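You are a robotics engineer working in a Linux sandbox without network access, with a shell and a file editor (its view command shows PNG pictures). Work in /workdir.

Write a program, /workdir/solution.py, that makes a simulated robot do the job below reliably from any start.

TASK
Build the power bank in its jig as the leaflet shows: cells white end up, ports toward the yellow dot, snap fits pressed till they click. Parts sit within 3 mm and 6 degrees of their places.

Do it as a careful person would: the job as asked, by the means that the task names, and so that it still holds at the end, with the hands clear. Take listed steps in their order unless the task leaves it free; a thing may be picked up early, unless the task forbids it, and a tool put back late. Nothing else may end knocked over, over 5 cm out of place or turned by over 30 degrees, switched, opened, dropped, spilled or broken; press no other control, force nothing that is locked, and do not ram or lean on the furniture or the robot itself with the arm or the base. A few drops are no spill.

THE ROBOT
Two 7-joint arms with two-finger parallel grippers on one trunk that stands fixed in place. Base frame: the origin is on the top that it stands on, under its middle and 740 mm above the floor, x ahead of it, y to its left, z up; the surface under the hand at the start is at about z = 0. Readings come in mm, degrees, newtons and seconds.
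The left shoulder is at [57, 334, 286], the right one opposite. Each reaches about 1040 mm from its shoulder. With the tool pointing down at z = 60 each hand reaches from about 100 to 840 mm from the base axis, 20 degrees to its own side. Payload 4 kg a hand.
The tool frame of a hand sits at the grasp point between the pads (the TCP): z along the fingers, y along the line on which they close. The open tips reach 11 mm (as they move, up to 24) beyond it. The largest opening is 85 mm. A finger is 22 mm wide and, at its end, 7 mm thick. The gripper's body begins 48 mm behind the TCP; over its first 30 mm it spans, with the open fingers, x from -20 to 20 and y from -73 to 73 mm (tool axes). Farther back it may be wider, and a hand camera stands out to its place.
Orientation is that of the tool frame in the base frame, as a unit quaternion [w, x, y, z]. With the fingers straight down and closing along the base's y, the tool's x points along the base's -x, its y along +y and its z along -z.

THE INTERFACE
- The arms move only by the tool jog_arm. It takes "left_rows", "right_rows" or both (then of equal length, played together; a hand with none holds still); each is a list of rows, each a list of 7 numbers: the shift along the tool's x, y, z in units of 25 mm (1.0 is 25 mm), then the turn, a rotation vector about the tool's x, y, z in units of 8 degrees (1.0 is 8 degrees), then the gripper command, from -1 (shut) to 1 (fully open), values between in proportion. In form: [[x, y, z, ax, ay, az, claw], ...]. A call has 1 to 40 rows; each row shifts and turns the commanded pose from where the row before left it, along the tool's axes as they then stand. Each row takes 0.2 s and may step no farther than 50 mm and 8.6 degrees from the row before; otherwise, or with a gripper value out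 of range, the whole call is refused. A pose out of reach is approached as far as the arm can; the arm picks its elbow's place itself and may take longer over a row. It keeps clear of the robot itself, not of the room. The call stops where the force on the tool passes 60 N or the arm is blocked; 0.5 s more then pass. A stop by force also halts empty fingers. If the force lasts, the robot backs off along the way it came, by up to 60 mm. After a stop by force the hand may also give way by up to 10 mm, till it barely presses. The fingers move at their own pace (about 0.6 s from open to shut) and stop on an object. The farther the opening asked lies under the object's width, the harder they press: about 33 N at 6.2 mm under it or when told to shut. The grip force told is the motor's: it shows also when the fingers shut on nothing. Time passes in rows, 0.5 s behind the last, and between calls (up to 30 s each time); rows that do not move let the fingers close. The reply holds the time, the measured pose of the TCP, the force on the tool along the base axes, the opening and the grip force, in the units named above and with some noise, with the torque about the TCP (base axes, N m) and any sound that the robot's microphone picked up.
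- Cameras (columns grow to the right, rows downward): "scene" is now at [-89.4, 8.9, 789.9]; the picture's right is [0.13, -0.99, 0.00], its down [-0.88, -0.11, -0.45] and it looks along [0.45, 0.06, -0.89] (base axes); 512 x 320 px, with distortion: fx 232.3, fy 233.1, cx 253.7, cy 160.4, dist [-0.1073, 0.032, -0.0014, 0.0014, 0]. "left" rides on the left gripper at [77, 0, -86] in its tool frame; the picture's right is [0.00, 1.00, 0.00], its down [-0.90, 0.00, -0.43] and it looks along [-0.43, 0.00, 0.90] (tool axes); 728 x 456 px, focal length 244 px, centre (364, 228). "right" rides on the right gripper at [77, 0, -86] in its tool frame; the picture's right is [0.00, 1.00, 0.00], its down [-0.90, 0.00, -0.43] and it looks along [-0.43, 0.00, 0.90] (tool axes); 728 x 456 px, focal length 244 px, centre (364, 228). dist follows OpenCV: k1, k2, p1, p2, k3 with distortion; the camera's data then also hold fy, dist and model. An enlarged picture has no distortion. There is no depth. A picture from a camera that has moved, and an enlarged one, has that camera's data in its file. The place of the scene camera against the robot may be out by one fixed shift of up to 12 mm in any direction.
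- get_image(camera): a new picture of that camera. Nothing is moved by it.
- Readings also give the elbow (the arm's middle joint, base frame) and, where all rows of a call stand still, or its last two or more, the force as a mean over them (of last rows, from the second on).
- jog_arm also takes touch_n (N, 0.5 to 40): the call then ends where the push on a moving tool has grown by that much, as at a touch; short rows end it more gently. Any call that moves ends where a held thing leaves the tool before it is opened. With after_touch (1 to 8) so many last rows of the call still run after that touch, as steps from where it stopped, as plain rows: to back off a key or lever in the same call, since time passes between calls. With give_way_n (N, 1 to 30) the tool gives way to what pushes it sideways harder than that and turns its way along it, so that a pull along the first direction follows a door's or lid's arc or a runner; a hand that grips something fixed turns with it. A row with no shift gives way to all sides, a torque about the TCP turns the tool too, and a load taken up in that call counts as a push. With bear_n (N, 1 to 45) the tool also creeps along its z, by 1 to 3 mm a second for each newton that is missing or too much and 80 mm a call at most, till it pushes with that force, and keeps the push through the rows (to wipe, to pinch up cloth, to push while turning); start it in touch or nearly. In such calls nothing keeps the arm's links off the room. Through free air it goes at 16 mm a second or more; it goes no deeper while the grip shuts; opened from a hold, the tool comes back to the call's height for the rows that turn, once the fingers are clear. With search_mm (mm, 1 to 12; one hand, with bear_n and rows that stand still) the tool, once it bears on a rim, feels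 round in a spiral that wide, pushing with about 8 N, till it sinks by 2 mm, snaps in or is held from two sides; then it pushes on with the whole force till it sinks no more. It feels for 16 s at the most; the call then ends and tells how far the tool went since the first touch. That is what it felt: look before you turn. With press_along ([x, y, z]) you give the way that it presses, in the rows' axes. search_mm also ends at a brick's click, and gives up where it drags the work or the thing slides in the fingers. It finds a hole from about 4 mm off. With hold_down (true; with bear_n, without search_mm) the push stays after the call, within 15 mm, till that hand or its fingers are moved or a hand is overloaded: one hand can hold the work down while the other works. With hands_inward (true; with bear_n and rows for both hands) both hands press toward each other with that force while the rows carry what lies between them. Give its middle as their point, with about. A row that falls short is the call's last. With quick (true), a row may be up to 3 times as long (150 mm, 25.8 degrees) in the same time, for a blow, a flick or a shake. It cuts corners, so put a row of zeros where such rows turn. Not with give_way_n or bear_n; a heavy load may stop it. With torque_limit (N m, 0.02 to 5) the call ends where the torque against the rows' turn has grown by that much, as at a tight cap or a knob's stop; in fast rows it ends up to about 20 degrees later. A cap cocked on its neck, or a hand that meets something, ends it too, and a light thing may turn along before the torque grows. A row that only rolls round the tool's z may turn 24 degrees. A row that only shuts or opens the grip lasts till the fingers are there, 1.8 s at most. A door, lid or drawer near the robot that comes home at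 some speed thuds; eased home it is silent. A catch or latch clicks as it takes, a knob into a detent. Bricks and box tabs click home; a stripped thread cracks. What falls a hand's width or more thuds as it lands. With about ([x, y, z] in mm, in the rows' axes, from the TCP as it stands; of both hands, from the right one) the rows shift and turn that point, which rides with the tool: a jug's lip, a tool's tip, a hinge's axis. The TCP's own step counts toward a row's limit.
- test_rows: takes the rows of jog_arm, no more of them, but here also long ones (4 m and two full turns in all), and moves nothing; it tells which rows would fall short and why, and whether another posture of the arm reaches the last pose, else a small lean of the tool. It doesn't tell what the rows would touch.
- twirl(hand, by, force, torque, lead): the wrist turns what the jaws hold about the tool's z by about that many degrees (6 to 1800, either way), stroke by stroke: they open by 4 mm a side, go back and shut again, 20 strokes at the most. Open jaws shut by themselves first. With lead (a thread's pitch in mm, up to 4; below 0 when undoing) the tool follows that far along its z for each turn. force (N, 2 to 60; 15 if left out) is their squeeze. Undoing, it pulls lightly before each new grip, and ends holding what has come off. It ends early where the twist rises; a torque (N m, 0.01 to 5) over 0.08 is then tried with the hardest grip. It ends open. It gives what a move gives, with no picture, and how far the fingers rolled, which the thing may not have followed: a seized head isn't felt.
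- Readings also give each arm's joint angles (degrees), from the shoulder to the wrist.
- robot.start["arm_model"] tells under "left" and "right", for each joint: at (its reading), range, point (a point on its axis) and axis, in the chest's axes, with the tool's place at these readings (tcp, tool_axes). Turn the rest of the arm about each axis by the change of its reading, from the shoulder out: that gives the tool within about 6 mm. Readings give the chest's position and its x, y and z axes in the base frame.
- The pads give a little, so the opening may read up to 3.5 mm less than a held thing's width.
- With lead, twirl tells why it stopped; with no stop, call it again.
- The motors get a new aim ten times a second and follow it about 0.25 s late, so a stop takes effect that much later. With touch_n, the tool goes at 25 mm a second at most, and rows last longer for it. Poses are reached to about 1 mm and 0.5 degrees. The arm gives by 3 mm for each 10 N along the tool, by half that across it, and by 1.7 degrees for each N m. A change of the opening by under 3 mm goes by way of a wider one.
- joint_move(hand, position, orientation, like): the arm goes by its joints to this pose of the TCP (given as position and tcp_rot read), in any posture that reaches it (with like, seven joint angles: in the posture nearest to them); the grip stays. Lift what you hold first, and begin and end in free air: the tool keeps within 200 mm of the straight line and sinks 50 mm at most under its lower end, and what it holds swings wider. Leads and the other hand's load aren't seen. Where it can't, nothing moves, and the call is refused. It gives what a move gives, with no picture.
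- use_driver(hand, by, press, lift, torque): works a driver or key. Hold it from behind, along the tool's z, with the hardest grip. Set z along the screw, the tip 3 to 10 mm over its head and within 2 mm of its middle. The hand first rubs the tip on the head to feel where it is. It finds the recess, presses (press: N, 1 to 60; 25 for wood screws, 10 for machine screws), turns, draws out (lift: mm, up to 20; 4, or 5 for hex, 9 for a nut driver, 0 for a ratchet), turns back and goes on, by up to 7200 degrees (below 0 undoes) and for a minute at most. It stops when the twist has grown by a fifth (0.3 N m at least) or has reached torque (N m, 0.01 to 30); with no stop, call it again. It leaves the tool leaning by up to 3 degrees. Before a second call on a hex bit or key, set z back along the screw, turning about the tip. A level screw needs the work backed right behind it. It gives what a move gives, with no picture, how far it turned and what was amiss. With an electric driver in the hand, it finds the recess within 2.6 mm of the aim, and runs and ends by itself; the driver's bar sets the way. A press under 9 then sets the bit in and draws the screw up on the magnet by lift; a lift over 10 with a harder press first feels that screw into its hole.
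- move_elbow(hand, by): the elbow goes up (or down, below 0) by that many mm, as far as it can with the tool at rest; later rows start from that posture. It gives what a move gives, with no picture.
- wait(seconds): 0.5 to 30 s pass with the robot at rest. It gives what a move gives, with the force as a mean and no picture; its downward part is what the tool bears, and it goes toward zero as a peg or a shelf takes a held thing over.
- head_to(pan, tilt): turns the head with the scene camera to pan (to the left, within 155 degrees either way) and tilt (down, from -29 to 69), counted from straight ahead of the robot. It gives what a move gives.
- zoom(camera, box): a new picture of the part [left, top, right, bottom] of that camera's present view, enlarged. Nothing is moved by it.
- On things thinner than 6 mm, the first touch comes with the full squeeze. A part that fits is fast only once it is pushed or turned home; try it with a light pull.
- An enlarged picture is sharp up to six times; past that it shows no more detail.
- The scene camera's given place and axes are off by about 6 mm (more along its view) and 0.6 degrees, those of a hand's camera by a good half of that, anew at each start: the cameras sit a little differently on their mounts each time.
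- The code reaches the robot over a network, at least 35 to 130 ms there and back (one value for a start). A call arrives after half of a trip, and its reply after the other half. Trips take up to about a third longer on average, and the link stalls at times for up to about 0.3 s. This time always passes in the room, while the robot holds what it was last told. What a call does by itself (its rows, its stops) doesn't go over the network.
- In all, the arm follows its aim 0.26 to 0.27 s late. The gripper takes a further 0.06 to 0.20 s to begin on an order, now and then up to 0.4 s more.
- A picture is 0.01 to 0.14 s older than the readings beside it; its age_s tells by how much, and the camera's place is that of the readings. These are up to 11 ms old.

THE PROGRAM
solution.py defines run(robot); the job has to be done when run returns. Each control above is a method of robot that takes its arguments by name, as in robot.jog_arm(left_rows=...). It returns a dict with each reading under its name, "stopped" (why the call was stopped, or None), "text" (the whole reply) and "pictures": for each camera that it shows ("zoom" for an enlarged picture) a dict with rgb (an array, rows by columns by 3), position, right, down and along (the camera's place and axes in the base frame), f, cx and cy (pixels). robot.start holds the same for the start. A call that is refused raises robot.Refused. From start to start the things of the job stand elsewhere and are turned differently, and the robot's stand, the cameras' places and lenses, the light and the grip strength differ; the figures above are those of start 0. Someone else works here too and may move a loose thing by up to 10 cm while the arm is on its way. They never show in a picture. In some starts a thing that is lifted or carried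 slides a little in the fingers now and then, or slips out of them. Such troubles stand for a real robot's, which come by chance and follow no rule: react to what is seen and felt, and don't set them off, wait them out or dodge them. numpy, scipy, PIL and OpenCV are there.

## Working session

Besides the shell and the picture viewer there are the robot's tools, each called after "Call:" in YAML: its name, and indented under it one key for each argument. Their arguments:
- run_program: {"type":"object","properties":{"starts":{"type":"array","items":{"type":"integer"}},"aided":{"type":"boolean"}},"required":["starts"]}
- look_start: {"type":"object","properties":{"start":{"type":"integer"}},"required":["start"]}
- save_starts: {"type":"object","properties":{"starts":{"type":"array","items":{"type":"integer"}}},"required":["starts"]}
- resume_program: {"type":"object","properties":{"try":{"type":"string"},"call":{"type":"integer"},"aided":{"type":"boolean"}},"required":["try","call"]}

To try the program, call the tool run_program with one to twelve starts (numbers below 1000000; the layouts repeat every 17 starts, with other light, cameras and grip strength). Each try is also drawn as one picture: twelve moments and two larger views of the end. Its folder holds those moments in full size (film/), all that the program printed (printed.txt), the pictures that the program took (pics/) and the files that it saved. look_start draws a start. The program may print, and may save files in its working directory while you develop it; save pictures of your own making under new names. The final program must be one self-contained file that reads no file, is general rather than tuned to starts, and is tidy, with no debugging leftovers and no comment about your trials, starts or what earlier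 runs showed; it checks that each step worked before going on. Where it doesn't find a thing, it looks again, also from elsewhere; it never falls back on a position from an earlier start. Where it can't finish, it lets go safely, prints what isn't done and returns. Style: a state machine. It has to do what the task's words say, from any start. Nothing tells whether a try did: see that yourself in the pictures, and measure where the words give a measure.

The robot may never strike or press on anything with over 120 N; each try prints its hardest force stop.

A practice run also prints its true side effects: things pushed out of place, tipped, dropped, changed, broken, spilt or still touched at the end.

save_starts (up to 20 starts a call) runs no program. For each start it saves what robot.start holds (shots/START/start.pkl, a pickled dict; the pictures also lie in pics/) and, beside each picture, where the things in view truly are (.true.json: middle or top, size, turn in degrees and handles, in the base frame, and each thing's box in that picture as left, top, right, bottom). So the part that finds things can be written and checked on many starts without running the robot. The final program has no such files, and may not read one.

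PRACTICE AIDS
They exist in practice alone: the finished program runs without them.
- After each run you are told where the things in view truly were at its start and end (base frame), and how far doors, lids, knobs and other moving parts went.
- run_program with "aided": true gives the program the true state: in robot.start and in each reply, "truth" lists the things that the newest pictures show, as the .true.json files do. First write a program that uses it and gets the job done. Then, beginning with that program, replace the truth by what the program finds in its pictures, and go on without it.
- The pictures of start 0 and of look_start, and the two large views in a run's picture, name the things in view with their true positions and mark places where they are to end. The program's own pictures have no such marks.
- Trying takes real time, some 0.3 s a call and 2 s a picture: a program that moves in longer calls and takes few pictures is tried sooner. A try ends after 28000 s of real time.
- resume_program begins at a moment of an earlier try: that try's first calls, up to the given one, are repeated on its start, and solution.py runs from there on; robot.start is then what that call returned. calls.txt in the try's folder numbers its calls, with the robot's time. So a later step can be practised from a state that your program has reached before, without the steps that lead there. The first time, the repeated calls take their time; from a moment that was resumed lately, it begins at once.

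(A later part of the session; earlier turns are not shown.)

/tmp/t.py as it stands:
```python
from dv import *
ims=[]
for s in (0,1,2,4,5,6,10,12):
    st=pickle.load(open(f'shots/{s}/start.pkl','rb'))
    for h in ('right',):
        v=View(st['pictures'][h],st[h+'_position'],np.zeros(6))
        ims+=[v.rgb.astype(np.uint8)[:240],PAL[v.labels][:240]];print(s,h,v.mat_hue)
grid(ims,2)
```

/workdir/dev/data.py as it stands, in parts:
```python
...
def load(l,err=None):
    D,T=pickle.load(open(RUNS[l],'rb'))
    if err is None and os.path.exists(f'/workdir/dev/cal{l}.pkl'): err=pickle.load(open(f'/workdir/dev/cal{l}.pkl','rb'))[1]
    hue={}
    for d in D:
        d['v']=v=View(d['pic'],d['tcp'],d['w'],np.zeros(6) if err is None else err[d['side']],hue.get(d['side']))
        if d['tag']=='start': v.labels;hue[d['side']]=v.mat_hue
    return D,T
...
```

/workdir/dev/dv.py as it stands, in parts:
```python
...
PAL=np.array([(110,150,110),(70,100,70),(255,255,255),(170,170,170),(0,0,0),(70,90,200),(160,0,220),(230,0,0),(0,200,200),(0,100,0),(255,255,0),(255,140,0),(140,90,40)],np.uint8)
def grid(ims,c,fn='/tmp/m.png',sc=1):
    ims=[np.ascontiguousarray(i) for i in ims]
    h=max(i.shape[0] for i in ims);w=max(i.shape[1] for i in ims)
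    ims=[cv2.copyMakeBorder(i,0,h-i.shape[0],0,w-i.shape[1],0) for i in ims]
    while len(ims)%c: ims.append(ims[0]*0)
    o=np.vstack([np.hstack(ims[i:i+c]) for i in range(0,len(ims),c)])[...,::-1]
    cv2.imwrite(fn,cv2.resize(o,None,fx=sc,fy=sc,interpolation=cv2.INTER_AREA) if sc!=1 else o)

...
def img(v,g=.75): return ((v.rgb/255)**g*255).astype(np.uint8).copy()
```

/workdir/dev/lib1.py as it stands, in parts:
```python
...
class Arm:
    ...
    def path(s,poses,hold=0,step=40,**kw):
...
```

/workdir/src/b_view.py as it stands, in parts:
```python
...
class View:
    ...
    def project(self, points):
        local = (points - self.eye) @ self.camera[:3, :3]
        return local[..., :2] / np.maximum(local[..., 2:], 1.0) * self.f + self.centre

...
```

```bash
cd /workdir && cat src/d_fit.py src/e_find.py
```

```text
# ------------------------------------------------------------------ fitting shapes to edges

def visible_edges(kind, T, view, cover=()):
    """The edges of a thing at pose T that a view shows; cover lists (prisms, pose) in the way."""
    eye = apply(inv(T), view.eye)
    points, directions = map(np.concatenate, zip(*[p.edges(eye) for p in kind.prisms]))
    seen = view.inside(view.project(apply(T, points)), 4)
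    for solid in kind.solids:
        seen &= ~solid.hides(points, eye, -0.35)
    for prisms, place, margin in [(view.hand, view.tool, 0.7), *[(p, at, 0.3) for p, at in cover]]:
        back = inv(place)
        local, local_eye = apply(back @ T, points), apply(back, view.eye)
        for solid in prisms:
            seen &= ~solid.hides(local, local_eye, margin)
    return points[seen], directions[seen]


def edge_pixels(points, directions, T, view):
    """Pixel places of edge points, the edges' normals in the picture, and mm per pixel."""
    world = apply(T, points)
    pixels = view.project(world)
    along = view.project(apply(T, points + 0.1 * directions)) - pixels
    along /= np.linalg.norm(along, axis=1, keepdims=True) + 1e-9
    return pixels, np.c_[-along[:, 1], along[:, 0]], view.pixel_size(world)


def find_edges(view, pixels, normals, scale, reach):
    """The way along each normal to the likeliest edge (pixels), and that edge's strength."""
    span = max(reach / np.median(scale), 1.0)
    steps = np.arange(-int(4 * span) - 3, int(4 * span) + 4) * 0.5
    line = pixels[:, None] + steps[:, None] * normals[:, None]
    aside = np.c_[normals[:, 1], -normals[:, 0]][:, None] * 1.5
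    tone = view.tone(0.8)
    profile = (sample(tone, line - aside) + sample(tone, line) + sample(tone, line + aside)) / 3
    slope = np.linalg.norm(profile[:, 2:] - profile[:, :-2], axis=2)
    left, here, right = slope[:, :-2], slope[:, 1:-1], slope[:, 2:]
    steps = steps[2:-2]
    merit = np.sqrt(here) * (here >= left) * (here > right) * np.exp(-0.5 * (steps / span) ** 2)
    best = np.arange(len(pixels)), merit.argmax(1)
    curve = np.minimum(left[best] - 2 * here[best] + right[best], -1e-6)
    offset = steps[best[1]] + np.clip(0.25 * (left[best] - right[best]) / curve, -0.25, 0.25)
    return offset, here[best] * (merit[best] > 0)


def edge_weights(strength):
    return np.clip(strength / 0.3 - 0.15, 0, 1)


@dataclass
class Fit:
    pose: np.ndarray
    support: float      # share of the expected edges that were found in their places
    count: int          # number of edge points in view


def fit_edges(kind, T, views, freedom, frame=None, cover=(), reaches=(2.0, 1.4, 1.0, 0.7, 0.5, 0.4)):
    """Refines the pose T.  freedom holds how far it may shift and turn about each axis of frame."""
    if frame is None:
        frame = pose(apply(T, kind.middle), turn("z", heading(T[:3, 0]))[:3, :3])
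    freedom = np.asarray(freedom, float)
    free = np.flatnonzero(freedom)
    local, step = inv(frame) @ T, np.zeros(6)
    support, count = 0.0, 0
    for reach in reaches:
        now = frame @ twist(step) @ local
        nudged = [frame @ twist(step + 0.05 * np.eye(6)[k]) @ local for k in free]
        rows, misses, weights, slack = [], [], [], []
        for view in views:
            points, directions = visible_edges(kind, now, view, cover)
            if len(points) < 4:
                continue
            pixels, normals, scale = edge_pixels(points, directions, now, view)
            offset, strength = find_edges(view, pixels, normals, scale, reach)
            rows.append(np.stack([((view.project(apply(N, points)) - pixels) * normals).sum(1) * scale / 0.05
                                  for N in nudged], 1))
            misses.append(offset * scale)
            weights.append(edge_weights(strength))
            slack.append(np.maximum(0.45, 0.8 * scale))
        if not rows:
            return Fit(T, 0.0, 0)
        J, miss, weight, slack = map(np.concatenate, (rows, misses, weights, slack))
        prior = 0.5 / freedom[free] ** 2
        change = np.zeros(len(free))
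        for _ in range(5):
            w = weight / (1 + ((miss - J @ change) / np.maximum(0.5 * reach, 0.5 * slack)) ** 2) ** 2
            change = np.linalg.solve(J.T @ (J * w[:, None]) + np.diag(prior), J.T @ (w * miss) - prior * step[free])
        step[free] += change
        support = float(np.mean(np.minimum(2 * weight, 1) * (abs(miss - J @ change) < slack)))
        count = len(miss)
    return Fit(frame @ twist(step) @ local, support, count)


def scan_edges(kind, poses, view, blur, cover=()):
    """How well the picture's edges bear out each of many poses near the first."""
    points, directions = visible_edges(kind, poses[0], view, cover)
    if len(points) < 4:
        return np.zeros(len(poses))
    _, normals, scale = edge_pixels(points, directions, poses[0], view)
    sigma = max(round(blur / np.median(scale), 1), 0.8)
    tone = view.tone(sigma)
    pixels = view.project(np.einsum("kij,nj->kni", poses[:, :3, :3], points) + poses[:, None, :3, 3])
    step = sample(tone, pixels + sigma * normals) - sample(tone, pixels - sigma * normals)
    return np.tanh(np.linalg.norm(step, axis=2) / 1.2).mean(1)


def calibrate(views, jig, cover=()):
    """Finds the jig's pose and each camera's error on its mount from views of the jig by hand."""
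    sides = list(views)
    unknown = np.zeros(3 + 6 * len(sides))
    seen = []
    for side in sides:
        for view in views[side]:
            seen.append((sides.index(side), view, fit_jig(view, jig, cover)))
    seen = [(k, view, fit.pose) for k, view, fit in seen if fit.support > 0.4]
    marks = np.array([(x, y, PLATE_TOP) for x in (-80, 0, 80) for y in (-28, 28)], float)
    targets = [view.project(apply(T, marks)) for _, view, T in seen]

    def misses(values):
        T = jig @ flat(values[0], values[1], 0, values[2])
        out = [values[3:] * np.tile([0.01] * 3 + [0.1] * 3, len(sides))]
        for (k, view, _), target in zip(seen, targets):
            view.remount(values[3 + 6 * k:9 + 6 * k])
            world = apply(T, marks)
            out.append(((view.project(world) - target) * view.pixel_size(world)[:, None]).ravel())
        return np.concatenate(out)

    result = least_squares(misses, unknown, loss="soft_l1", f_scale=0.3)
    values = result.x
    misses(values)
    errors = {side: values[3 + 6 * k:9 + 6 * k] for k, side in enumerate(sides)}
    used = min(sum(k == i for k, _, _ in seen) for i in range(len(sides)))
    return jig @ flat(values[0], values[1], 0, values[2]), errors, used, float(np.sqrt(np.mean(result.fun ** 2)))


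def fit_jig(view, jig, cover=()):
    """The jig's pose as one view of an uncalibrated camera shows it."""
    for xy, z, yaw, blur in ((around(18, 2), [0], [0], 1.8), (around(3, 1), around(8, 4), around(2, 1), 0.8)):
        poses = spread(jig, list(product(xy, xy, z, [0], [0], yaw)), jig)
        jig = poses[scan_edges(JIG, poses, view, blur, cover).argmax()]
    return fit_edges(JIG, jig, [view], (9, 9, 9, 1, 1, 3), cover=cover)


# ------------------------------------------------------------------ finding things by outline

def resting(kind, tilt, level=0.0):
    """The pose of a thing turned by tilt that lies on a level, its middle over the origin."""
    T = tilt @ shift(*-kind.middle)
    return shift(z=level - apply(T, kind.corners)[:, 2].min()) @ T


def own_pixels(kind, view):
    """The pixels of a kind's colours, with the small patches that they enclose."""
    mask = view.mask(*kind.colours)
    holes, count = ndimage.label(~mask)
    areas = np.bincount(holes.ravel())
    ground = np.bincount(holes.ravel(), view.mask(*GROUND).ravel())
    scale = view.pixel_size(view.on_level(view.size / 2, 0))
    fill = (areas * scale ** 2 < 450) & ((ground < 0.5 * areas) | kind.long)
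    return (mask | fill[holes]) & ~view.hand_mask


def match_outline(kind, rest, view, own, ground, near, radius):
    """The score and pose near a pixel of the outline that best covers own and spares the ground."""
    height = apply(rest, kind.middle)[2]
    size = float(view.pixel_size(view.on_level(near, height)))
    zoom = min(1.0, size / (1.8 if kind.size.max() > 40 else 0.7))
    reach = radius + 0.65 * np.linalg.norm(kind.size) / size + 8 / zoom
    corner = np.floor(near - reach)
    side = int(2 * reach * zoom) + 2
    warp = np.float32([[zoom, 0, (0.5 - corner[0]) * zoom - 0.5], [0, zoom, (0.5 - corner[1]) * zoom - 0.5]])
    own, ground = (cv2.warpAffine(mask.astype(np.float32), warp, (side, side)) for mask in (own, ground))
    rim = int(np.clip(3 * zoom / size, 2, 4))

    def best_of(yaws, pixel, radius):
        x, y, _ = view.on_level(pixel, height)
        found = []
        for yaw in yaws:
            polygons = [(p - pixel) * zoom for p in view.outlines(kind.solids, flat(x, y, 0, yaw) @ rest)]
            anchor = np.ceil(-np.concatenate(polygons).min(0).clip(max=0)) + rim + 1
            shape = (np.concatenate(polygons).max(0).clip(min=0) + anchor + rim + 2).astype(int)
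            if shape.max() > 2 * side:
                continue
            body = paint(np.zeros(shape[::-1], np.float32), [p + anchor + 0.5 for p in polygons])
            ring = cv2.dilate(body, np.ones((2 * rim + 1,) * 2)) - body
            options = dict(anchor=tuple(anchor.astype(int)), borderType=cv2.BORDER_CONSTANT)
            score = (cv2.filter2D(own - ground, -1, body / body.sum(), **options)
                     - cv2.filter2D(own, -1, 0.8 * ring / ring.sum(), **options))
            middle = (pixel - corner) * zoom
            low = np.maximum(middle - radius * zoom - 1, 0).astype(int)
            high = np.maximum(middle + radius * zoom + 2, 0).astype(int)
            window = score[low[1]:high[1], low[0]:high[0]]
            if window.size:
                _, value, _, place = cv2.minMaxLoc(window)
                found.append((value, yaw, (low + place + 0.5) / zoom + corner))
        return max(found, key=lambda f: f[0], default=(-1, 0, pixel))

    round_on_top = not kind.symmetry and abs(rest[2, 2]) > 0.9
    step = 7.5 if kind.size.max() > 40 else 20
    _, yaw, pixel = best_of([0] if round_on_top else np.arange(0, 180, step), near, radius)
    score, yaw, pixel = best_of([0] if round_on_top else yaw + step * np.linspace(-0.8, 0.8, 9), pixel, 8 / size)
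    x, y, _ = view.on_level(pixel, height)
    return score, flat(x, y, 0, yaw) @ rest


def reversed_pose(kind, T):
    """The thing turned half round about the vertical through its middle."""
    middle = shift(*apply(T, kind.middle))
    return middle @ turn("z", 180) @ inv(middle) @ T


def spot_share(kind, T, view):
    """The share of a thing's telltale spots that have their colours; a half if none can be seen."""
    if not kind.spots:
        return 1.0
    if apply(inv(T), view.eye)[2] < kind.size[2] + 10:
        return 0.5
    patch = np.array([(0, 0, 0), (1, 1, 0), (1, -1, 0), (-1, 1, 0), (-1, -1, 0)])
    seen, right = np.sum([view.shows(apply(T, spot[:3] + patch), spot[3]) for spot in kind.spots], (0, 2))
    return right / seen if seen else 0.5


def patches(mask, view, least_area, most_area):
    """The patches of a mask within a range of areas, largest first, each with its middle and radius."""
    count, index, stats, _ = cv2.connectedComponentsWithStats(mask.astype(np.uint8))
    found = []
    for k in 1 + np.argsort(-stats[1:, 4])[:60]:
        left, top, width, height, area = stats[k]
        middle = np.array([left + width / 2, top + height / 2])
        place = view.on_level(middle, 10)
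        if least_area < area * view.pixel_size(place) ** 2 < most_area and np.linalg.norm(place) < 1100:
            found.append((index == k, middle, max(width, height) / 2))
    return found


def best_match(kinds, view, own, ground, middle, radius, level):
    """The likeliest thing of these kinds at a patch.  Upright is tried first."""
    best = None
    for tumbled in (False, True):
        for kind in kinds:
            for tilt in kind.tumbled if tumbled else (UPRIGHT,):
                score, T = match_outline(kind, resting(kind, tilt, level), view, own, ground, middle, radius)
                for T in (T, reversed_pose(kind, T)):
                    thing = Thing(kind, T, score * (0.6 + 0.4 * spot_share(kind, T, view)) - 0.1 * tumbled)
                    if best is None or thing.score > best.score:
                        best = thing
        if best.score > 0.65:
            break
    return best


def claim(thing, view):
    """The pixels that a thing accounts for.  Other things may lie on the jig and the fixtures."""
    kind, scale = thing.kind, max(view.pixel_size(thing.middle), 0.05)
    inside = view.covered(kind.solids, thing.pose, min((8 if kind is LEAFLET else 2) / scale + 1, 30))
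    if kind is JIG:
        return inside & view.mask("slate") | view.covered(kind.prisms[1:], thing.pose, min(3 / scale, 30))
    return inside & view.mask(*kind.colours) if kind in FIXTURES else inside


def find_things(view, known, groups=SEARCH_ORDER, level=0.0):
    """The things that a view shows besides the known ones, taken to lie on that level."""
    taken = view.hand_mask.copy()
    for thing in known:
        if view.pixel_size(thing.corners).max() > 0:
            taken |= claim(thing, view)
    ground = view.mask(*GROUND) & ~view.hand_mask
    found = []
    for kinds in groups:
        kind = kinds[-1]
        own = own_pixels(kind, view)
        seeds = view.mask(kind.colours[0])
        sides = np.sort(kind.size)
        least_area = (0.03 if kind is REFLECTOR else 0.15) * sides[2] * sides[0]
        queue = patches(seeds & ~taken, view, least_area, 9 * sides[2] * sides[1])[:14]
        while queue:
            patch, middle, radius = queue.pop(0)
            if (patch & ~taken).sum() < 0.3 * patch.sum():
                continue
            thing = best_match(kinds, view, own & ~taken, ground, middle, radius, level)
            pixels = claim(thing, view)
            if thing.score > 0.38 and (pixels & patch & ~taken).any():
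                found.append(thing)
                taken |= pixels
                queue += patches(patch & ~taken, view, least_area, np.inf)
    return found


def coverage(thing, view):
    """The shares of a thing's outline that are in view, and that show the bare ground."""
    seen, _ = view.shows(thing.surface[::3], ())
    if seen.mean() < 0.15:
        return 0.0, 0.0
    inside = view.covered(thing.kind.solids, thing.pose) & ~view.hand_mask
    return seen.mean(), (inside & view.mask(*GROUND)).sum() / max(inside.sum(), 1)


def find_jig(view):
    """The jig's rough pose in a view as a thing, or None."""
    own, ground = own_pixels(JIG, view), view.mask(*GROUND) & ~view.hand_mask
    found = []
    for _, middle, radius in patches(view.mask("slate") & ~view.hand_mask, view, 1500, 20000)[:5]:
        score, T = match_outline(JIG, UPRIGHT, view, own, ground, middle, radius)
        for T in (T, reversed_pose(JIG, T)):
            x, y, z, colours = JIG.spots[0]
            near_dot = [(x + dx, y + dy, z) for dx, dy in product(around(6, 2), repeat=2)]
            if score > 0.55 and view.shows(apply(T, near_dot), colours)[1].mean() > 0.1:
                found.append(Thing(JIG, T, score))
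    return max(found, key=lambda thing: thing.score, default=None)


def find_leaflet(views, jig):
    """The leaflet that stands behind the jig, by the pale margin along its foot and sides."""
    easel = LEAFLET.solids[0]
    along, heights = np.linspace(-0.47, 0.47, 16) * easel.width, np.linspace(10, 110, 8)

    def border(inset):
        foot = [(easel.lean * inset, y, inset) if inset > 0 else (inset, y, 0) for y in along]
        return np.array(foot + [(easel.lean * z, side * (easel.width / 2 - inset), z)
                                for z in heights for side in (1, -1)])

    best, score = shift(*jig[:2, 3] + (180, 0)), 0.0
    for steps in ((around(100, 5), around(150, 10), around(8, 2)), (around(6, 2), around(10, 2), around(2, 0.5))):
        poses = spread(best, [(x, y, 0, 0, 0, yaw) for x, y, yaw in product(*steps)], best)
        seen, right = 20.0, 0.0
        for points, colours in ((border(5), PALE), (border(-6), GROUND)):
            world = np.einsum("kij,nj->kni", poses[:, :3, :3], points) + poses[:, None, :3, 3]
            for view in views:
                counts = np.sum(view.shows(world, colours), 2)
                seen, right = seen + counts[0], right + counts[1]
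        best, score = poses[(right / seen).argmax()], (right / seen).max()
    return Thing(LEAFLET, best, score)
```

```bash
cd /workdir && cat src/g_arm.py dev/mech.py dev/t.py dev/data.py dev/dv.py
```

```text
# ------------------------------------------------------------------ the arms

class Trouble(Exception):
    """A step did not go as planned."""


class Arm:
    """One arm.  aim is the pose it has been told to hold, now the pose it reads."""

    INNER_REACH, OUTER_REACH, WRIST_LENGTH = 262.0, 722.0, 309.0
    TWIST_RANGE = (12.0, 325.0)

    def __init__(self, robot, side, readings):
        self.robot, self.side, self.readings = robot, side, readings
        self.sign = 1 if side == "left" else -1
        self.shoulder = np.array(readings["chest position"]) + (57, 334 * self.sign, 0)
        self.aim = self.now
        self.adrift = True
        self.opening = min(85.0, self.width)
        self.mount_error = np.zeros(6)
        self.mat_hue = None
        self.sounds = []

    def reading(self, name):
        return np.array(self.readings[f"{self.side}_{name}"], float)

    @property
    def now(self):
        w, x, y, z = self.reading("tcp_rot")
        return pose(self.reading("position"), Rotation.from_quat([x, y, z, w]).as_matrix())

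    @property
    def width(self):
        return float(self.reading("gripper_width"))

    def call(self, control, **arguments):
        try:
            reply = getattr(self.robot, control)(**arguments)
        except self.robot.Refused as refusal:
            raise Trouble(f"{control} was refused: {refusal}") from None
        if "left_position" in reply:
            self.readings.update(reply)
        self.sounds += [line for line in reply["text"].splitlines() if "click" in line or "thud" in line]
        return reply

    # Where the arm can go

    def twist_of(self, T):
        """How far the wrist is wound up at a pose, from one end of its last joint."""
        yaw = self.sign * (tool_yaw(T) - heading(T[:2, 3] - self.shoulder[:2]))
        return (yaw + 10) % 360 - 10

    def present_twist(self):
        guess = 165 - self.reading("joint angles")[6]
        return guess + wrap(self.twist_of(self.aim) - guess)

    def stretch(self, T):
        return np.linalg.norm(apply(T, [0, 0, -self.WRIST_LENGTH]) - self.shoulder)

    def reaches(self, T):
        return (self.INNER_REACH <= self.stretch(T) <= self.OUTER_REACH
                and self.TWIST_RANGE[0] <= self.twist_of(T) <= self.TWIST_RANGE[1])

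    def course(self, start, goal, start_twist=None):
        """Poses along the line from start to goal, turning the way that the wrist allows."""
        ends = (start, goal)
        twists = (self.twist_of(start) if start_twist is None else start_twist, self.twist_of(goal))
        leans = [inv(tool_down(*T[:3, 3], tool_yaw(T))) @ T for T in ends]
        count = int(max(gap(start, goal)[0] / 30, abs(twists[1] - twists[0]) / 7, gap(*leans)[1] / 7)) + 1
        poses = []
        for t in np.arange(1, count) / count:
            p = start[:3, 3] + t * (goal[:3, 3] - start[:3, 3])
            out = p[:2] - self.shoulder[:2]
            least = min(self.INNER_REACH + 20, *(np.linalg.norm(T[:2, 3] - self.shoulder[:2]) for T in ends))
            p[:2] = self.shoulder[:2] + out * max(1, least / np.linalg.norm(out))
            yaw = heading(out) + self.sign * (twists[0] + t * (twists[1] - twists[0]))
            poses.append(tool_down(*p, yaw) @ blend(*leans, t))
        return poses + [goal]

    def rows(self, poses, stride=45.0, start=None, swing=8.3):
        rows, last = [], self.aim if start is None else start
        for goal in poses:
            distance, angle = gap(last, goal)
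            count = int(max(distance / stride, angle / swing)) + 1
            for T in [blend(last, goal, (k + 1) / count) for k in range(count)]:
                step = inv(last) @ T
                rows.append([*(step[:3, 3] / 25).tolist(), *(rotvec(step) / 8).tolist(), self.claw])
                last = T
        return rows

    def can_follow(self, poses):
        """Asks the robot whether it reaches all of these poses in turn."""
        kept = poses[:-1][::len(poses) // 30 + 1] + poses[-1:]
        rows = self.rows(kept, stride=400, swing=60)
        return "every row is in reach" in self.call("test_rows", **{f"{self.side}_rows": rows[:40]})["text"]

    # Moving

    @property
    def claw(self):
        return float(np.clip(self.opening / 42.5 - 1, -1, 1))

    def jog(self, rows, **options):
        return self.call("jog_arm", **{f"{self.side}_rows": rows}, **options)

    def follow(self, poses, stride=45.0):
        """Goes through poses in free air."""
        rows = self.rows(poses, stride)
        for k in range(0, len(rows), 40):
            stopped = self.jog(rows[k:k + 40])["stopped"]
            if stopped:
                self.lose_aim()
                raise Trouble(stopped)
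        self.aim = poses[-1]
        distance, angle = gap(self.aim, self.now)
        if distance > 7 or angle > 2.5:
            self.lose_aim()
            raise Trouble(f"the {self.side} arm fell short by {distance:.0f} mm and {angle:.0f} degrees")

    def lose_aim(self):
        self.aim, self.adrift = self.now, True

    def place_at(self, T):
        """A short move to a pose given outright, which also clears any drift of the aim."""
        x, y, z, w = Rotation.from_matrix(T[:3, :3]).as_quat()
        reply = self.call("joint_move", hand=self.side, position=T[:3, 3].tolist(), orientation=[w, x, y, z],
                          like=self.reading("joint angles").tolist())
        self.aim, self.adrift = T, False
        if reply["stopped"]:
            self.lose_aim()
            raise Trouble(reply["stopped"])

    def feel(self, goal, force, stride=5.0):
        """Goes straight toward goal till the push has grown by force.  Tells whether it has."""
        start = self.aim
        stopped = self.jog(self.rows([goal], stride)[:40], touch_n=force)["stopped"]
        if not stopped:
            self.aim = goal
        elif "as much as was asked" in stopped:
            way = goal[:3, 3] - start[:3, 3]
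            self.aim = blend(start, goal, (self.now[:3, 3] - start[:3, 3]) @ way / (way @ way))
        else:
            self.lose_aim()
            raise Trouble(stopped)
        return bool(stopped)

    def set_fingers(self, opening):
        self.opening = opening
        self.jog([[0] * 6 + [self.claw]] * 2)

    def rest(self, seconds=0.5):
        self.call("wait", seconds=seconds)

    # Looking

    def look(self, points=None, margin=10.0, box=None):
        """An enlarged picture that holds these points with a margin, or else that box."""
        self.rest()
        if box is None:
            local = apply(inv(self.now @ CAMERA_MOUNT @ twist(self.mount_error)), points)
            depth = np.maximum(local[:, 2:], 30)
            pixels = local[:, :2] / depth * CAMERA_F + np.divide(CAMERA_SIZE, 2)
            pad = margin / depth * CAMERA_F
            low, high = (pixels - pad).min(0), (pixels + pad).max(0)
            half = np.clip(max((high - low) / CAMERA_SIZE), 1 / 6, 1) * np.divide(CAMERA_SIZE, 2)
            middle = np.clip((low + high) / 2, half, CAMERA_SIZE - half)
            box = [*(middle - half), *(middle + half)]
        picture = self.call("zoom", camera=self.side, box=[float(v) for v in box])["pictures"]["zoom"]
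        return self.view_of(picture)

    def view_of(self, picture):
        return View(picture, self.reading("position"), self.width, self.mount_error, self.mat_hue)




import pickle
NAMES={'purple cell':CELL,'red cell holder':RED_HOLDER,'white bottom cap':BOTTOM_CAP,'black cell holder':BLACK_HOLDER,'charge board':BOARD,'torch reflector':REFLECTOR,'teal sleeve':SLEEVE,'white top cap':TOP_CAP,'orange button':BUTTON,'yellow torch lens':LENS,'dust stopper':STOPPER}
np.set_printoptions(precision=2,suppress=True,linewidth=170)
def clear(points,T,opening):
    b=hand_boxes(opening);p=apply(inv(T),points)
    p=p[(abs(p[:,:2])<130).all(1)]
    if not len(p): return 99
    o=np.maximum(np.maximum(b[:,::2]-p[:,None],p[:,None]-b[:,1::2]),0)
    return float(np.sqrt((o**2).sum(2).min()))
def run(robot):
    R=dict(robot.start);A={s:Arm(robot,s,R) for s in('left','right')};TR={};D=[]
    def note(t):
        for x in t or []:
            if x['name'] in NAMES and x['centre'][2]<50 and LIVE[0]: TR[(x['name'],tuple(x['centre']))]=x
    LIVE=[1];TAG=[''];note(robot.start['truth']);LAST=[None]
    for a in A.values():
        def mk(a):
            oc=a.call;ov=a.view_of
            def call(c,**k):
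                r=oc(c,**k);note(r.get('truth'));LAST[0]=r.get('truth') or LAST[0]
                for line in r['text'].splitlines():
                    if any(w in line for w in('sound','click','thud','heard','microphone','search','sank','felt')): print('   TEXT',line)
                return r
            def view_of(p):
                D.append(dict(side=a.side,pic=p,tcp=a.reading('position'),w=a.width,tag=TAG[0],err=a.mount_error));return ov(p)
            a.call=call;a.view_of=view_of
        mk(a)
    def fly(a,T): a.follow(a.course(a.aim,T,a.present_twist()))
    def raised(T,z): T=T.copy();T[2,3]=max(z,T[2,3]);return T
    def go(a,T,h):
        a.follow([raised(a.aim,h)]);fly(a,raised(T,h));a.follow([T])
    f=[find_jig(a.view_of(robot.start['pictures'][s])) for s,a in A.items()]
    J=max([x for x in f if x],key=lambda x:x[0])[1];jx,jy=J[:2,3]
    def park(a): go(a,tool_down(350,jy+a.sign*400,300,90*a.sign),300)
    for a in A.values(): park(a);a.look(box=[154,0,574,263])
    V={}
    for s,a in A.items():
        V[s]=[]
        for yaw,dy,h in ((90,70,240),(180,0,135),(90,-50,135),(0,0,135)):
            fly(a,tool_down(jx,jy+dy*a.sign,h,yaw*a.sign));V[s].append(a.look(apply(J,JIG.corners),14))
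        park(a)
    J,err,used,rms=calibrate(V,J);print('jig',J[:3,3],heading(J[:3,0]),err,used,rms)
    for s,a in A.items(): a.mount_error=err[s]
    LIVE[0]=0
    things=[[NAMES[t['name']],flat(*t['centre'][:2],round(t['foot_top_z'][0]),t['yaw']+180)] for t in TR.values()]
    print([k.name for k,_ in things])
    P=J@shift(z=PLATE_TOP);last=None;built=[(JIG.solids,J)]
    def err_of(a,T): return (inv(P)@a.now)[:3,3]-(inv(P)@T)[:3,3]
    def settle(a,T,tol=.15):
        off=np.zeros(3)
        for i in range(5):
            a.follow([shift(*off)@shift(z=5)@T]);a.follow([shift(*off)@T],2.0);a.rest()
            e=a.now[:3,3]-T[:3,3];print('   settle',err_of(a,T),rotvec(a.now@inv(T)))
            if np.linalg.norm(e[:2])<tol: break
            off-=e*[1,1,0]*.8
    try:
      for kind in LEAFLET_STEPS:
        for place in kind.places:
            opts=[];gx,gz,gw=kind.grip
            for th in [t for t in things if t[0] is kind]:
                others=np.concatenate([apply(T,k.surface) for k,T in things if T is not th[1]]+[apply(J,JIG.surface)])
                for a in A.values():
                    for yaw in ((0,180) if kind.symmetry else range(0,360,30)):
                        G=tool_down(gx,0,gz+finger_reach(gw),yaw);T=th[1]@G
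                        if not a.reaches(T) or apply(T,[100,0,0])[0]>jx+190: continue
                        c=clear(others,T,gw+12)
                        opts.append((abs(a.stretch(T)-480)*.5+abs(a.twist_of(T)-150)*.5-(30 if a is last else 0)+20*max(0,8-c),a,th,yaw,c))
            for _,a,th,yaw,c in sorted(opts,key=lambda o:o[0]):
                G=tool_down(gx,0,gz+finger_reach(gw),yaw)
                if last not in (None,a): park(last);last=None
                H=shift(z=75)@th[1]@G
                if a.can_follow([raised(a.aim,200)]+a.course(raised(a.aim,200),raised(H,200),a.present_twist())+[th[1]@G]): break
            last=a;print('==',kind.name,place,a.side,yaw,'clear %.1f'%c,'t',R['time'])
            a.opening=gw+12;go(a,H,200)
            TAG[0]=('hover',kind.name);v=a.look(apply(th[1],kind.corners),12)
            f=fit_edges(kind,th[1],[v],(3,3,0,0,0,3 if kind.symmetry else 0));T0=f.pose
            a.follow([shift(z=12)@T0@G]);a.place_at(shift(z=8)@T0@G)
            if a.feel(T0@G,6): print('   touched on the way')
            a.rest();held=inv(a.now)@T0;print('   fit',round(f.support,2),'grasp err',(inv(T0@G)@a.now)[:3,3])
            a.set_fingers(0);a.rest();print('   width',a.width,a.reading('grip_force'),a.reading('force'))
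            held=inv(G)
            seen=inv(a.now)@T0;held=pose([seen[0,3],0,seen[2,3]],held[:3,:3])
            things=[t for t in things if t is not th]
            a.follow([shift(z=30)@a.aim],10)
            cands=[P@flat(place,0,kind.seat,y) for y in ((0,) if kind.symmetry==360 else (0,180) if kind.symmetry else (-yaw,180-yaw))]
            S=min(cands,key=lambda S:abs(a.twist_of(S@inv(held))-130))
            go(a,shift(z=kind.entry+12)@S@inv(held),125+gz+24)
            a.place_at(a.aim)
            TAG[0]=('hand',kind.name,held);v=a.look(apply(a.aim@held,kind.corners),10)
            for fr in ((1,.5,1,.5,1,.5),(1,.5,0,0,0,.5 if kind.symmetry else 0)):
                f=fit_edges(kind,v.tool@held,[v],fr,frame=v.tool@shift(z=18))
                d=inv(v.tool)@f.pose@inv(held);print('   in hand',(inv(v.tool)@f.pose)[:3,3]-held[:3,3],rotvec(d),round(f.support,2),f.count)
            held=inv(v.tool)@f.pose
            settle(a,shift(z=kind.entry+2.5)@S@inv(held))
            def rep(tag): X=inv(S)@a.now@held;print('   ',tag,X[:3,3],rotvec(X),'aim z %.1f'%((inv(S)@a.aim@held)[2,3]),'F',P[:3,:3].T@a.reading('force'),a.reading('moment'))
            hit=a.feel(shift(z=-kind.entry-10)@a.aim,3,1.0 if kind.entry<22 else 3);a.rest();rep('touch %s'%hit)
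            for i in range(12):
                a.aim,rows=shift(z=-1.2)@a.aim,a.rows([shift(z=-1.2)@a.aim],.7);a.jog(rows);a.rest();rep('push')
                if a.reading('force')[2]>18 or a.reading('force')[2]<-18: break
            z=a.now[2,3];a.follow([shift(z=z-a.aim[2,3]-.3)@a.aim],2);a.rest();rep('eased');zz=(inv(S)@a.now@held)[2,3]
            a.set_fingers(gw+10);a.rest();a.follow([shift(z=kind.size[2]-gz+25)@a.aim],15)
            S=shift(z=zz)@S
            TAG[0]=('placed',kind.name,S);v=a.look(apply(S,kind.corners),14)
            f=fit_edges(kind,S,[v],(1,1,0,0,0,1 if kind.symmetry else 0),cover=built);print('   placed',(inv(P)@f.pose)[:3,3],round(f.support,2))
            print('   truth',[(t['centre'],t['foot_top_z'],t['tilt']) for t in LAST[0] if NAMES.get(t['name']) is kind and abs(t['centre'][1]-S[1,3])<8])
            built.append((kind.solids,S))
    finally:
        pickle.dump((D,J),open('data.pkl','wb'))
    park(a)
from data import *
ims=[];L=[int(a) for a in sys.argv[1:]] or sorted(RUNS)
for l in L:
    D,TR=load(l);J=jig_of(l);V=[d['v'] for d in D if d['tag']=='survey']
    t=time.time();lf=find_leaflet(V,J);t1=time.time()-t
    known=[Thing(JIG,J),lf]+[Thing(PILLAR,shift(x,y)) for x,y in((57,334),(57,-334),(-15,0))]
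    print('==',l,'leaflet',(lf.pose[:2,3]-J[:2,3]).round(),round(heading(lf.pose[:3,0]),1),round(lf.score,2),round(t1,1))
    F=[]
    for v in V:
        f=find_things(v,known);F+=f;im=img(v)
        for th in known+f:
            for p in v.outlines(th.kind.solids,th.pose): cv2.polylines(im,[p.round().astype(np.int32)],True,(255,0,0),1)
            if th in f: cv2.putText(im,'%s %.2f%s'%(th.kind.name[-6:],th.score,'' if th.upright else ' T'),tuple((v.project(th.middle)+8).astype(int).tolist()),0,.4,(255,255,0))
        ims.append(im)
    print('   time',round(time.time()-t,1))
    used=set()
    for tt in TR:
        if tt['name'] not in NAMES: continue
        k=NAMES[tt['name']];c=[(f.score,np.linalg.norm(f.middle[:2]-tt['centre'][:2]),f) for f in F if f.kind is k and np.linalg.norm(f.middle[:2]-tt['centre'][:2])<20]
        used|={x[2] for x in c}
        if not c: print('   MISS',tt);continue
        s,dist,f=max(c,key=lambda x:x[0]);dy=wrap(heading(f.pose[:3,0])-tt['yaw']-180)
        if k.symmetry==180: dy=wrap(2*dy)/2
        if s<.55 or dist>4 or not f.upright or (k.symmetry and abs(dy)>(4 if k.long else 25)): print('   weak',k.name,tt['centre'],tt['tilt'],'score %.2f dist %.1f dyaw %.0f'%(s,dist,dy),f.upright)
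    print('   extra',[(f.kind.name[-7:],f.middle[:2].round().astype(int).tolist(),round(f.score,2)) for f in F if f not in used and f.kind not in FIXTURES and max(coverage(f,v)[1] for v in V)<.4])
if len(L)<3: grid(ims,2)
from dv import *
import time
RUNS={int(f.split('start')[1].split('/')[0])%17:f for f in sorted(glob.glob('/workdir/runs/01[234]_start*/data.pkl'))}
NAMES={'purple cell':CELL,'red cell holder':RED_HOLDER,'white bottom cap':BOTTOM_CAP,'black cell holder':BLACK_HOLDER,'charge board':BOARD,'torch reflector':REFLECTOR,'teal sleeve':SLEEVE,'white top cap':TOP_CAP,'orange button':BUTTON,'yellow torch lens':LENS,'dust stopper':STOPPER}
def load(l,err=None):
    D,T=pickle.load(open(RUNS[l],'rb'))
    if err is None and os.path.exists(f'/workdir/dev/cal{l}.pkl'): err=pickle.load(open(f'/workdir/dev/cal{l}.pkl','rb'))[1]
    hue={}
    for d in D:
        d['v']=v=View(d['pic'],d['tcp'],d['w'],np.zeros(6) if err is None else err[d['side']],hue.get(d['side']))
        if d['tag']=='start': v.labels;hue[d['side']]=v.mat_hue
    return D,T
def jig_of(l): return pickle.load(open(f'/workdir/dev/cal{l}.pkl','rb'))[0]
def closeups(kind):
    out=[]
    for l,t,pic,tcp,w,side,hue in pickle.load(open('/workdir/dev/close_%s.pkl'%kind.name.replace(' ','_'),'rb')):
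        err=pickle.load(open(f'/workdir/dev/cal{l}.pkl','rb'))[1][side]
        x,y,_=t['centre']
        out.append((l,t,View(pic,tcp,w,err,hue),flat(x,y,t['foot_top_z'][0],t['yaw']+180)))
    return out
import sys,glob,pickle,os
sys.path.insert(0,'/workdir/dev')
exec(compile(''.join(open(f).read() for f in sorted(glob.glob('/workdir/src/[a-y]_*.py'))),'/workdir/all.py','exec'))
open('/workdir/all.py','w').write(''.join(open(f).read() for f in sorted(glob.glob('/workdir/src/[a-y]_*.py'))))
np.set_printoptions(precision=2,suppress=True,linewidth=170)
PAL=np.array([(110,150,110),(70,100,70),(255,255,255),(170,170,170),(0,0,0),(70,90,200),(160,0,220),(230,0,0),(0,200,200),(0,100,0),(255,255,0),(255,140,0),(140,90,40)],np.uint8)
def grid(ims,c,fn='/tmp/m.png',sc=1):
    ims=[np.ascontiguousarray(i) for i in ims]
    h=max(i.shape[0] for i in ims);w=max(i.shape[1] for i in ims)
    ims=[cv2.copyMakeBorder(i,0,h-i.shape[0],0,w-i.shape[1],0) for i in ims]
    while len(ims)%c: ims.append(ims[0]*0)
    o=np.vstack([np.hstack(ims[i:i+c]) for i in range(0,len(ims),c)])[...,::-1]
    cv2.imwrite(fn,cv2.resize(o,None,fx=sc,fy=sc,interpolation=cv2.INTER_AREA) if sc!=1 else o)

def draw(im,kind,T,v,col=(255,0,0),cover=()):
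    P,D=visible_edges(kind,T,v,cover)
    for u,w in v.project(apply(T,P)): cv2.circle(im,(int((u-.5)*8),int((w-.5)*8)),6,col,-1,cv2.LINE_AA,3)
    return im
def img(v,g=.75): return ((v.rgb/255)**g*255).astype(np.uint8).copy()
```

```bash
cd /workdir && python3 dev/t.py 3 && python3 -c "
import sys;sys.path.insert(0,'dev')
from data import *
D,T=load(3)
print([(d['tag'],d['side']) for d in D])
for t in T: print(t)
"
```

```text
== 3 leaflet [160.   0.] 0.5 0.79 1.6
   time 42.8
   weak cell [109.0, 162.0, 33.0] 0 score 0.69 dist 4.3 dyaw -98 True
   MISS {'name': 'charge board', 'centre': [195.0, -55.0, 13.0], 'size': [122.0, 21.0, 13.0], 'yaw': -164.0, 'tilt': 6, 'foot_top_z': [0.0, 27.0]}
   MISS {'name': 'dust stopper', 'centre': [456.0, -2.0, 7.0], 'size': [16.0, 9.0, 14.0], 'yaw': -83.0, 'tilt': 0, 'foot_top_z': [0.0, 14.0]}
   extra [('ch lens', [17, 777], 0.63), ('tom cap', [757, 723], np.float64(0.64)), ('top cap', [455, 769], np.float64(0.48)), ('flector', [788, 779], 0.57), ('flector', [336, 748], 0.54), ('flector', [-67, 741], 0.58), ('flector', [747, 646], 0.39), ('flector', [784, 757], 0.54), ('flector', [336, 776], 0.52), ('flector', [-74, 766], 0.64), ('flector', [354, 777], 0.54), ('flector', [354, 746], 0.5), ('flector', [380, 777], 0.54), ('flector', [369, 765], 0.39), ('stopper', [93, 751], 0.57), ('stopper', [97, 773], 0.59), ('stopper', [105, 752], 0.4), ('stopper', [110, 775], 0.43), ('tom cap', [756, 494], np.float64(0.38)), ('top cap', [760, -454], np.float64(0.52)), ('flector', [-62, -486], 0.51), ('flector', [793, -505], 0.59), ('flector', [-62, -520], 0.48), ('flector', [789, -485], 0.47), ('flector', [-78, -509], 0.56), ('cell', [-64, -122], 0.43), ('flector', [175, 160], 0.51), ('flector', [-61, -218], 0.48), ('flector', [754, -214], 0.48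), ('flector', [185, 176], 0.48), ('flector', [-61, -196], 0.5), ('flector', [774, -211], 0.5), ('flector', [181, 196], 0.5), ('flector', [-84, -218], 0.5), ('flector', [755, -192], 0.49), ('flector', [167, 185], 0.44), ('flector', [-85, -196], 0.5), ('flector', [762, -177], 0.58), ('flector', [166, 201], 0.39), ('flector', [-105, -219], 0.49), ('stopper', [374, 25], 0.71), ('stopper', [182, -61], 0.5)]
[('start', 'left'), ('start', 'right'), ('survey', 'left'), ('survey', 'left'), ('jig', 'left'), ('jig', 'left'), ('jig', 'left'), ('jig', 'left'), ('survey', 'right'), ('survey', 'right'), ('jig', 'right'), ('jig', 'right'), ('jig', 'right'), ('jig', 'right'), ({'name': 'white top cap', 'centre': [339.0, -227.0, 5.0], 'size': [130.0, 28.0, 10.0], 'yaw': 92.0, 'tilt': 0, 'foot_top_z': [0.0, 10.0]}, 'right'), ({'name': 'yellow torch lens', 'centre': [405.0, -109.0, 5.0], 'size': [16.0, 16.0, 9.0], 'yaw': -124.0, 'tilt': 0, 'foot_top_z': [0.0, 9.0]}, 'right'), ({'name': 'charge board', 'centre': [195.0, -55.0, 13.0], 'size': [122.0, 21.0, 13.0], 'yaw': -164.0, 'tilt': 6, 'foot_top_z': [0.0, 27.0]}, 'right'), ({'name': 'dust stopper', 'centre': [456.0, -2.0, 7.0], 'size': [16.0, 9.0, 14.0], 'yaw': -83.0, 'tilt': 0, 'foot_top_z': [0.0, 14.0]}, 'right'), ({'name': 'torch reflector', 'centre': [462.0, 59.0, 6.0], 'size': [15.0, 15.0, 11.0], 'yaw': 6.0, 'tilt': 0, 'foot_top_z': [0.0, 11.0]}, 'left'), ({'name': 'teal sleeve', 'centre': [196.0, 62.0, 46.0], 'size': [130.0, 28.0, 92.0], 'yaw': -135.0, 'tilt': 0, 'foot_top_z': [0.0, 92.0]}, 'left'), ({'name': 'black cell holder', 'centre': [474.0, 144.0, 13.0], 'size': [125.0, 23.0, 25.0], 'yaw': 129.0, 'tilt': 0, 'foot_top_z': [0.0, 25.0]}, 'left'), ({'name': 'orange button', 'centre': [285.0, 144.0, 5.0], 'size': [12.0, 12.0, 9.0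], 'yaw': 165.0, 'tilt': 0, 'foot_top_z': [0.0, 9.0]}, 'left'), ({'name': 'purple cell', 'centre': [109.0, 162.0, 33.0], 'size': [18.0, 18.0, 66.0], 'yaw': -82.0, 'tilt': 0, 'foot_top_z': [0.0, 66.0]}, 'left'), ({'name': 'purple cell', 'centre': [315.0, 180.0, 33.0], 'size': [18.0, 18.0, 66.0], 'yaw': 83.0, 'tilt': 0, 'foot_top_z': [0.0, 66.0]}, 'left'), ({'name': 'white bottom cap', 'centre': [173.0, 220.0, 7.0], 'size': [130.0, 28.0, 14.0], 'yaw': -80.0, 'tilt': 0, 'foot_top_z': [0.0, 14.0]}, 'right'), ({'name': 'purple cell', 'centre': [460.0, 339.0, 37.0], 'size': [18.0, 18.0, 66.0], 'yaw': 69.0, 'tilt': 0, 'foot_top_z': [4.0, 70.0]}, 'left'), ({'name': 'purple cell', 'centre': [460.0, 372.0, 37.0], 'size': [18.0, 18.0, 66.0], 'yaw': 16.0, 'tilt': 0, 'foot_top_z': [4.0, 70.0]}, 'left'), ({'name': 'purple cell', 'centre': [460.0, 404.0, 37.0], 'size': [18.0, 18.0, 66.0], 'yaw': -37.0, 'tilt': 0, 'foot_top_z': [4.0, 70.0]}, 'left'), ({'name': 'red cell holder', 'centre': [296.0, 444.0, 9.0], 'size': [125.0, 23.0, 18.0], 'yaw': 118.0, 'tilt': 0, 'foot_top_z': [0.0, 19.0]}, 'left'), ({'name': 'purple cell', 'centre': [578.0, 460.0, 33.0], 'size': [18.0, 18.0, 66.0], 'yaw': 108.0, 'tilt': 0, 'foot_top_z': [0.0, 66.0]}, 'left')]
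{'name': 'purple cell', 'centre': [578.0, 460.0, 33.0], 'size': [18.0, 18.0, 66.0], 'yaw': 108.0, 'tilt': 0, 'foot_top_z': [0.0, 66.0]}
{'name': 'purple cell', 'centre': [460.0, 404.0, 37.0], 'size': [18.0, 18.0, 66.0], 'yaw': -37.0, 'tilt': 0, 'foot_top_z': [4.0, 70.0]}
{'name': 'purple cell', 'centre': [460.0, 372.0, 37.0], 'size': [18.0, 18.0, 66.0], 'yaw': 16.0, 'tilt': 0, 'foot_top_z': [4.0, 70.0]}
{'name': 'purple cell', 'centre': [460.0, 339.0, 37.0], 'size': [18.0, 18.0, 66.0], 'yaw': 69.0, 'tilt': 0, 'foot_top_z': [4.0, 70.0]}
{'name': 'purple cell', 'centre': [109.0, 162.0, 33.0], 'size': [18.0, 18.0, 66.0], 'yaw': -82.0, 'tilt': 0, 'foot_top_z': [0.0, 66.0]}
{'name': 'purple cell', 'centre': [315.0, 180.0, 33.0], 'size': [18.0, 18.0, 66.0], 'yaw': 83.0, 'tilt': 0, 'foot_top_z': [0.0, 66.0]}
{'name': 'red cell holder', 'centre': [296.0, 444.0, 9.0], 'size': [125.0, 23.0, 18.0], 'yaw': 118.0, 'tilt': 0, 'foot_top_z': [0.0, 19.0]}
{'name': 'white bottom cap', 'centre': [173.0, 220.0, 7.0], 'size': [130.0, 28.0, 14.0], 'yaw': -80.0, 'tilt': 0, 'foot_top_z': [0.0, 14.0]}
{'name': 'black cell holder', 'centre': [474.0, 144.0, 13.0], 'size': [125.0, 23.0, 25.0], 'yaw': 129.0, 'tilt': 0, 'foot_top_z': [0.0, 25.0]}
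{'name': 'charge board', 'centre': [195.0, -55.0, 13.0], 'size': [122.0, 21.0, 13.0], 'yaw': -164.0, 'tilt': 6, 'foot_top_z': [0.0, 27.0]}
{'name': 'torch reflector', 'centre': [462.0, 59.0, 6.0], 'size': [15.0, 15.0, 11.0], 'yaw': 6.0, 'tilt': 0, 'foot_top_z': [0.0, 11.0]}
{'name': 'teal sleeve', 'centre': [196.0, 62.0, 46.0], 'size': [130.0, 28.0, 92.0], 'yaw': -135.0, 'tilt': 0, 'foot_top_z': [0.0, 92.0]}
{'name': 'white top cap', 'centre': [339.0, -227.0, 5.0], 'size': [130.0, 28.0, 10.0], 'yaw': 92.0, 'tilt': 0, 'foot_top_z': [0.0, 10.0]}
{'name': 'orange button', 'centre': [285.0, 144.0, 5.0], 'size': [12.0, 12.0, 9.0], 'yaw': 165.0, 'tilt': 0, 'foot_top_z': [0.0, 9.0]}
{'name': 'yellow torch lens', 'centre': [405.0, -109.0, 5.0], 'size': [16.0, 16.0, 9.0], 'yaw': -124.0, 'tilt': 0, 'foot_top_z': [0.0, 9.0]}
{'name': 'dust stopper', 'centre': [456.0, -2.0, 7.0], 'size': [16.0, 9.0, 14.0], 'yaw': -83.0, 'tilt': 0, 'foot_top_z': [0.0, 14.0]}
```

View /tmp/m.png

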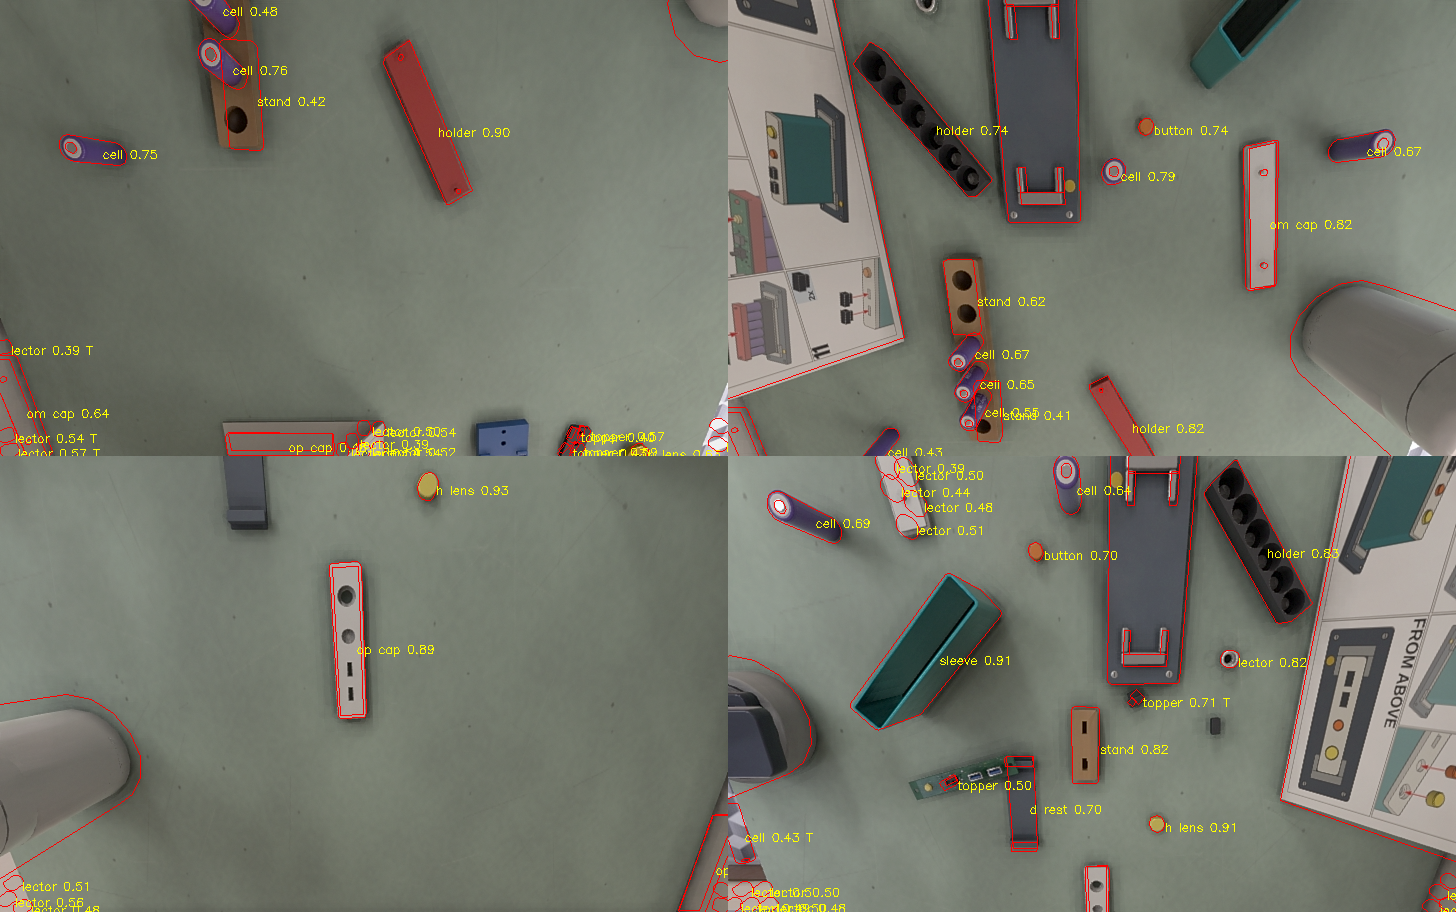

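```bash
cd /workdir && cat > dev/u.py <<'E'
from data import *
ims=[]
for l in [int(a) for a in sys.argv[1:]]:
    D,TR=load(l);V=[d['v'] for d in D if d['tag']=='survey']
    for t in TR:
        if t['name'] in ('charge board','dust stopper','torch reflector'):
            c=np.array(t['centre'],float)
            v=min(V,key=lambda v:np.linalg.norm((v.project(c)-v.size/2)/v.size))
            u,w=v.project(c).astype(int);r=70 if 'board' in t['name'] else 25
            box=(slice(max(w-r,0),w+r),slice(max(u-r,0),u+r))
            for im in (img(v),PAL[v.labels]): ims.append(cv2.resize(im[box],(180,180),interpolation=cv2.INTER_NEAREST))
grid(ims,8)
E
python3 dev/u.py 0 1 2 3 4 5 6 7
```

```text
(no output)
```

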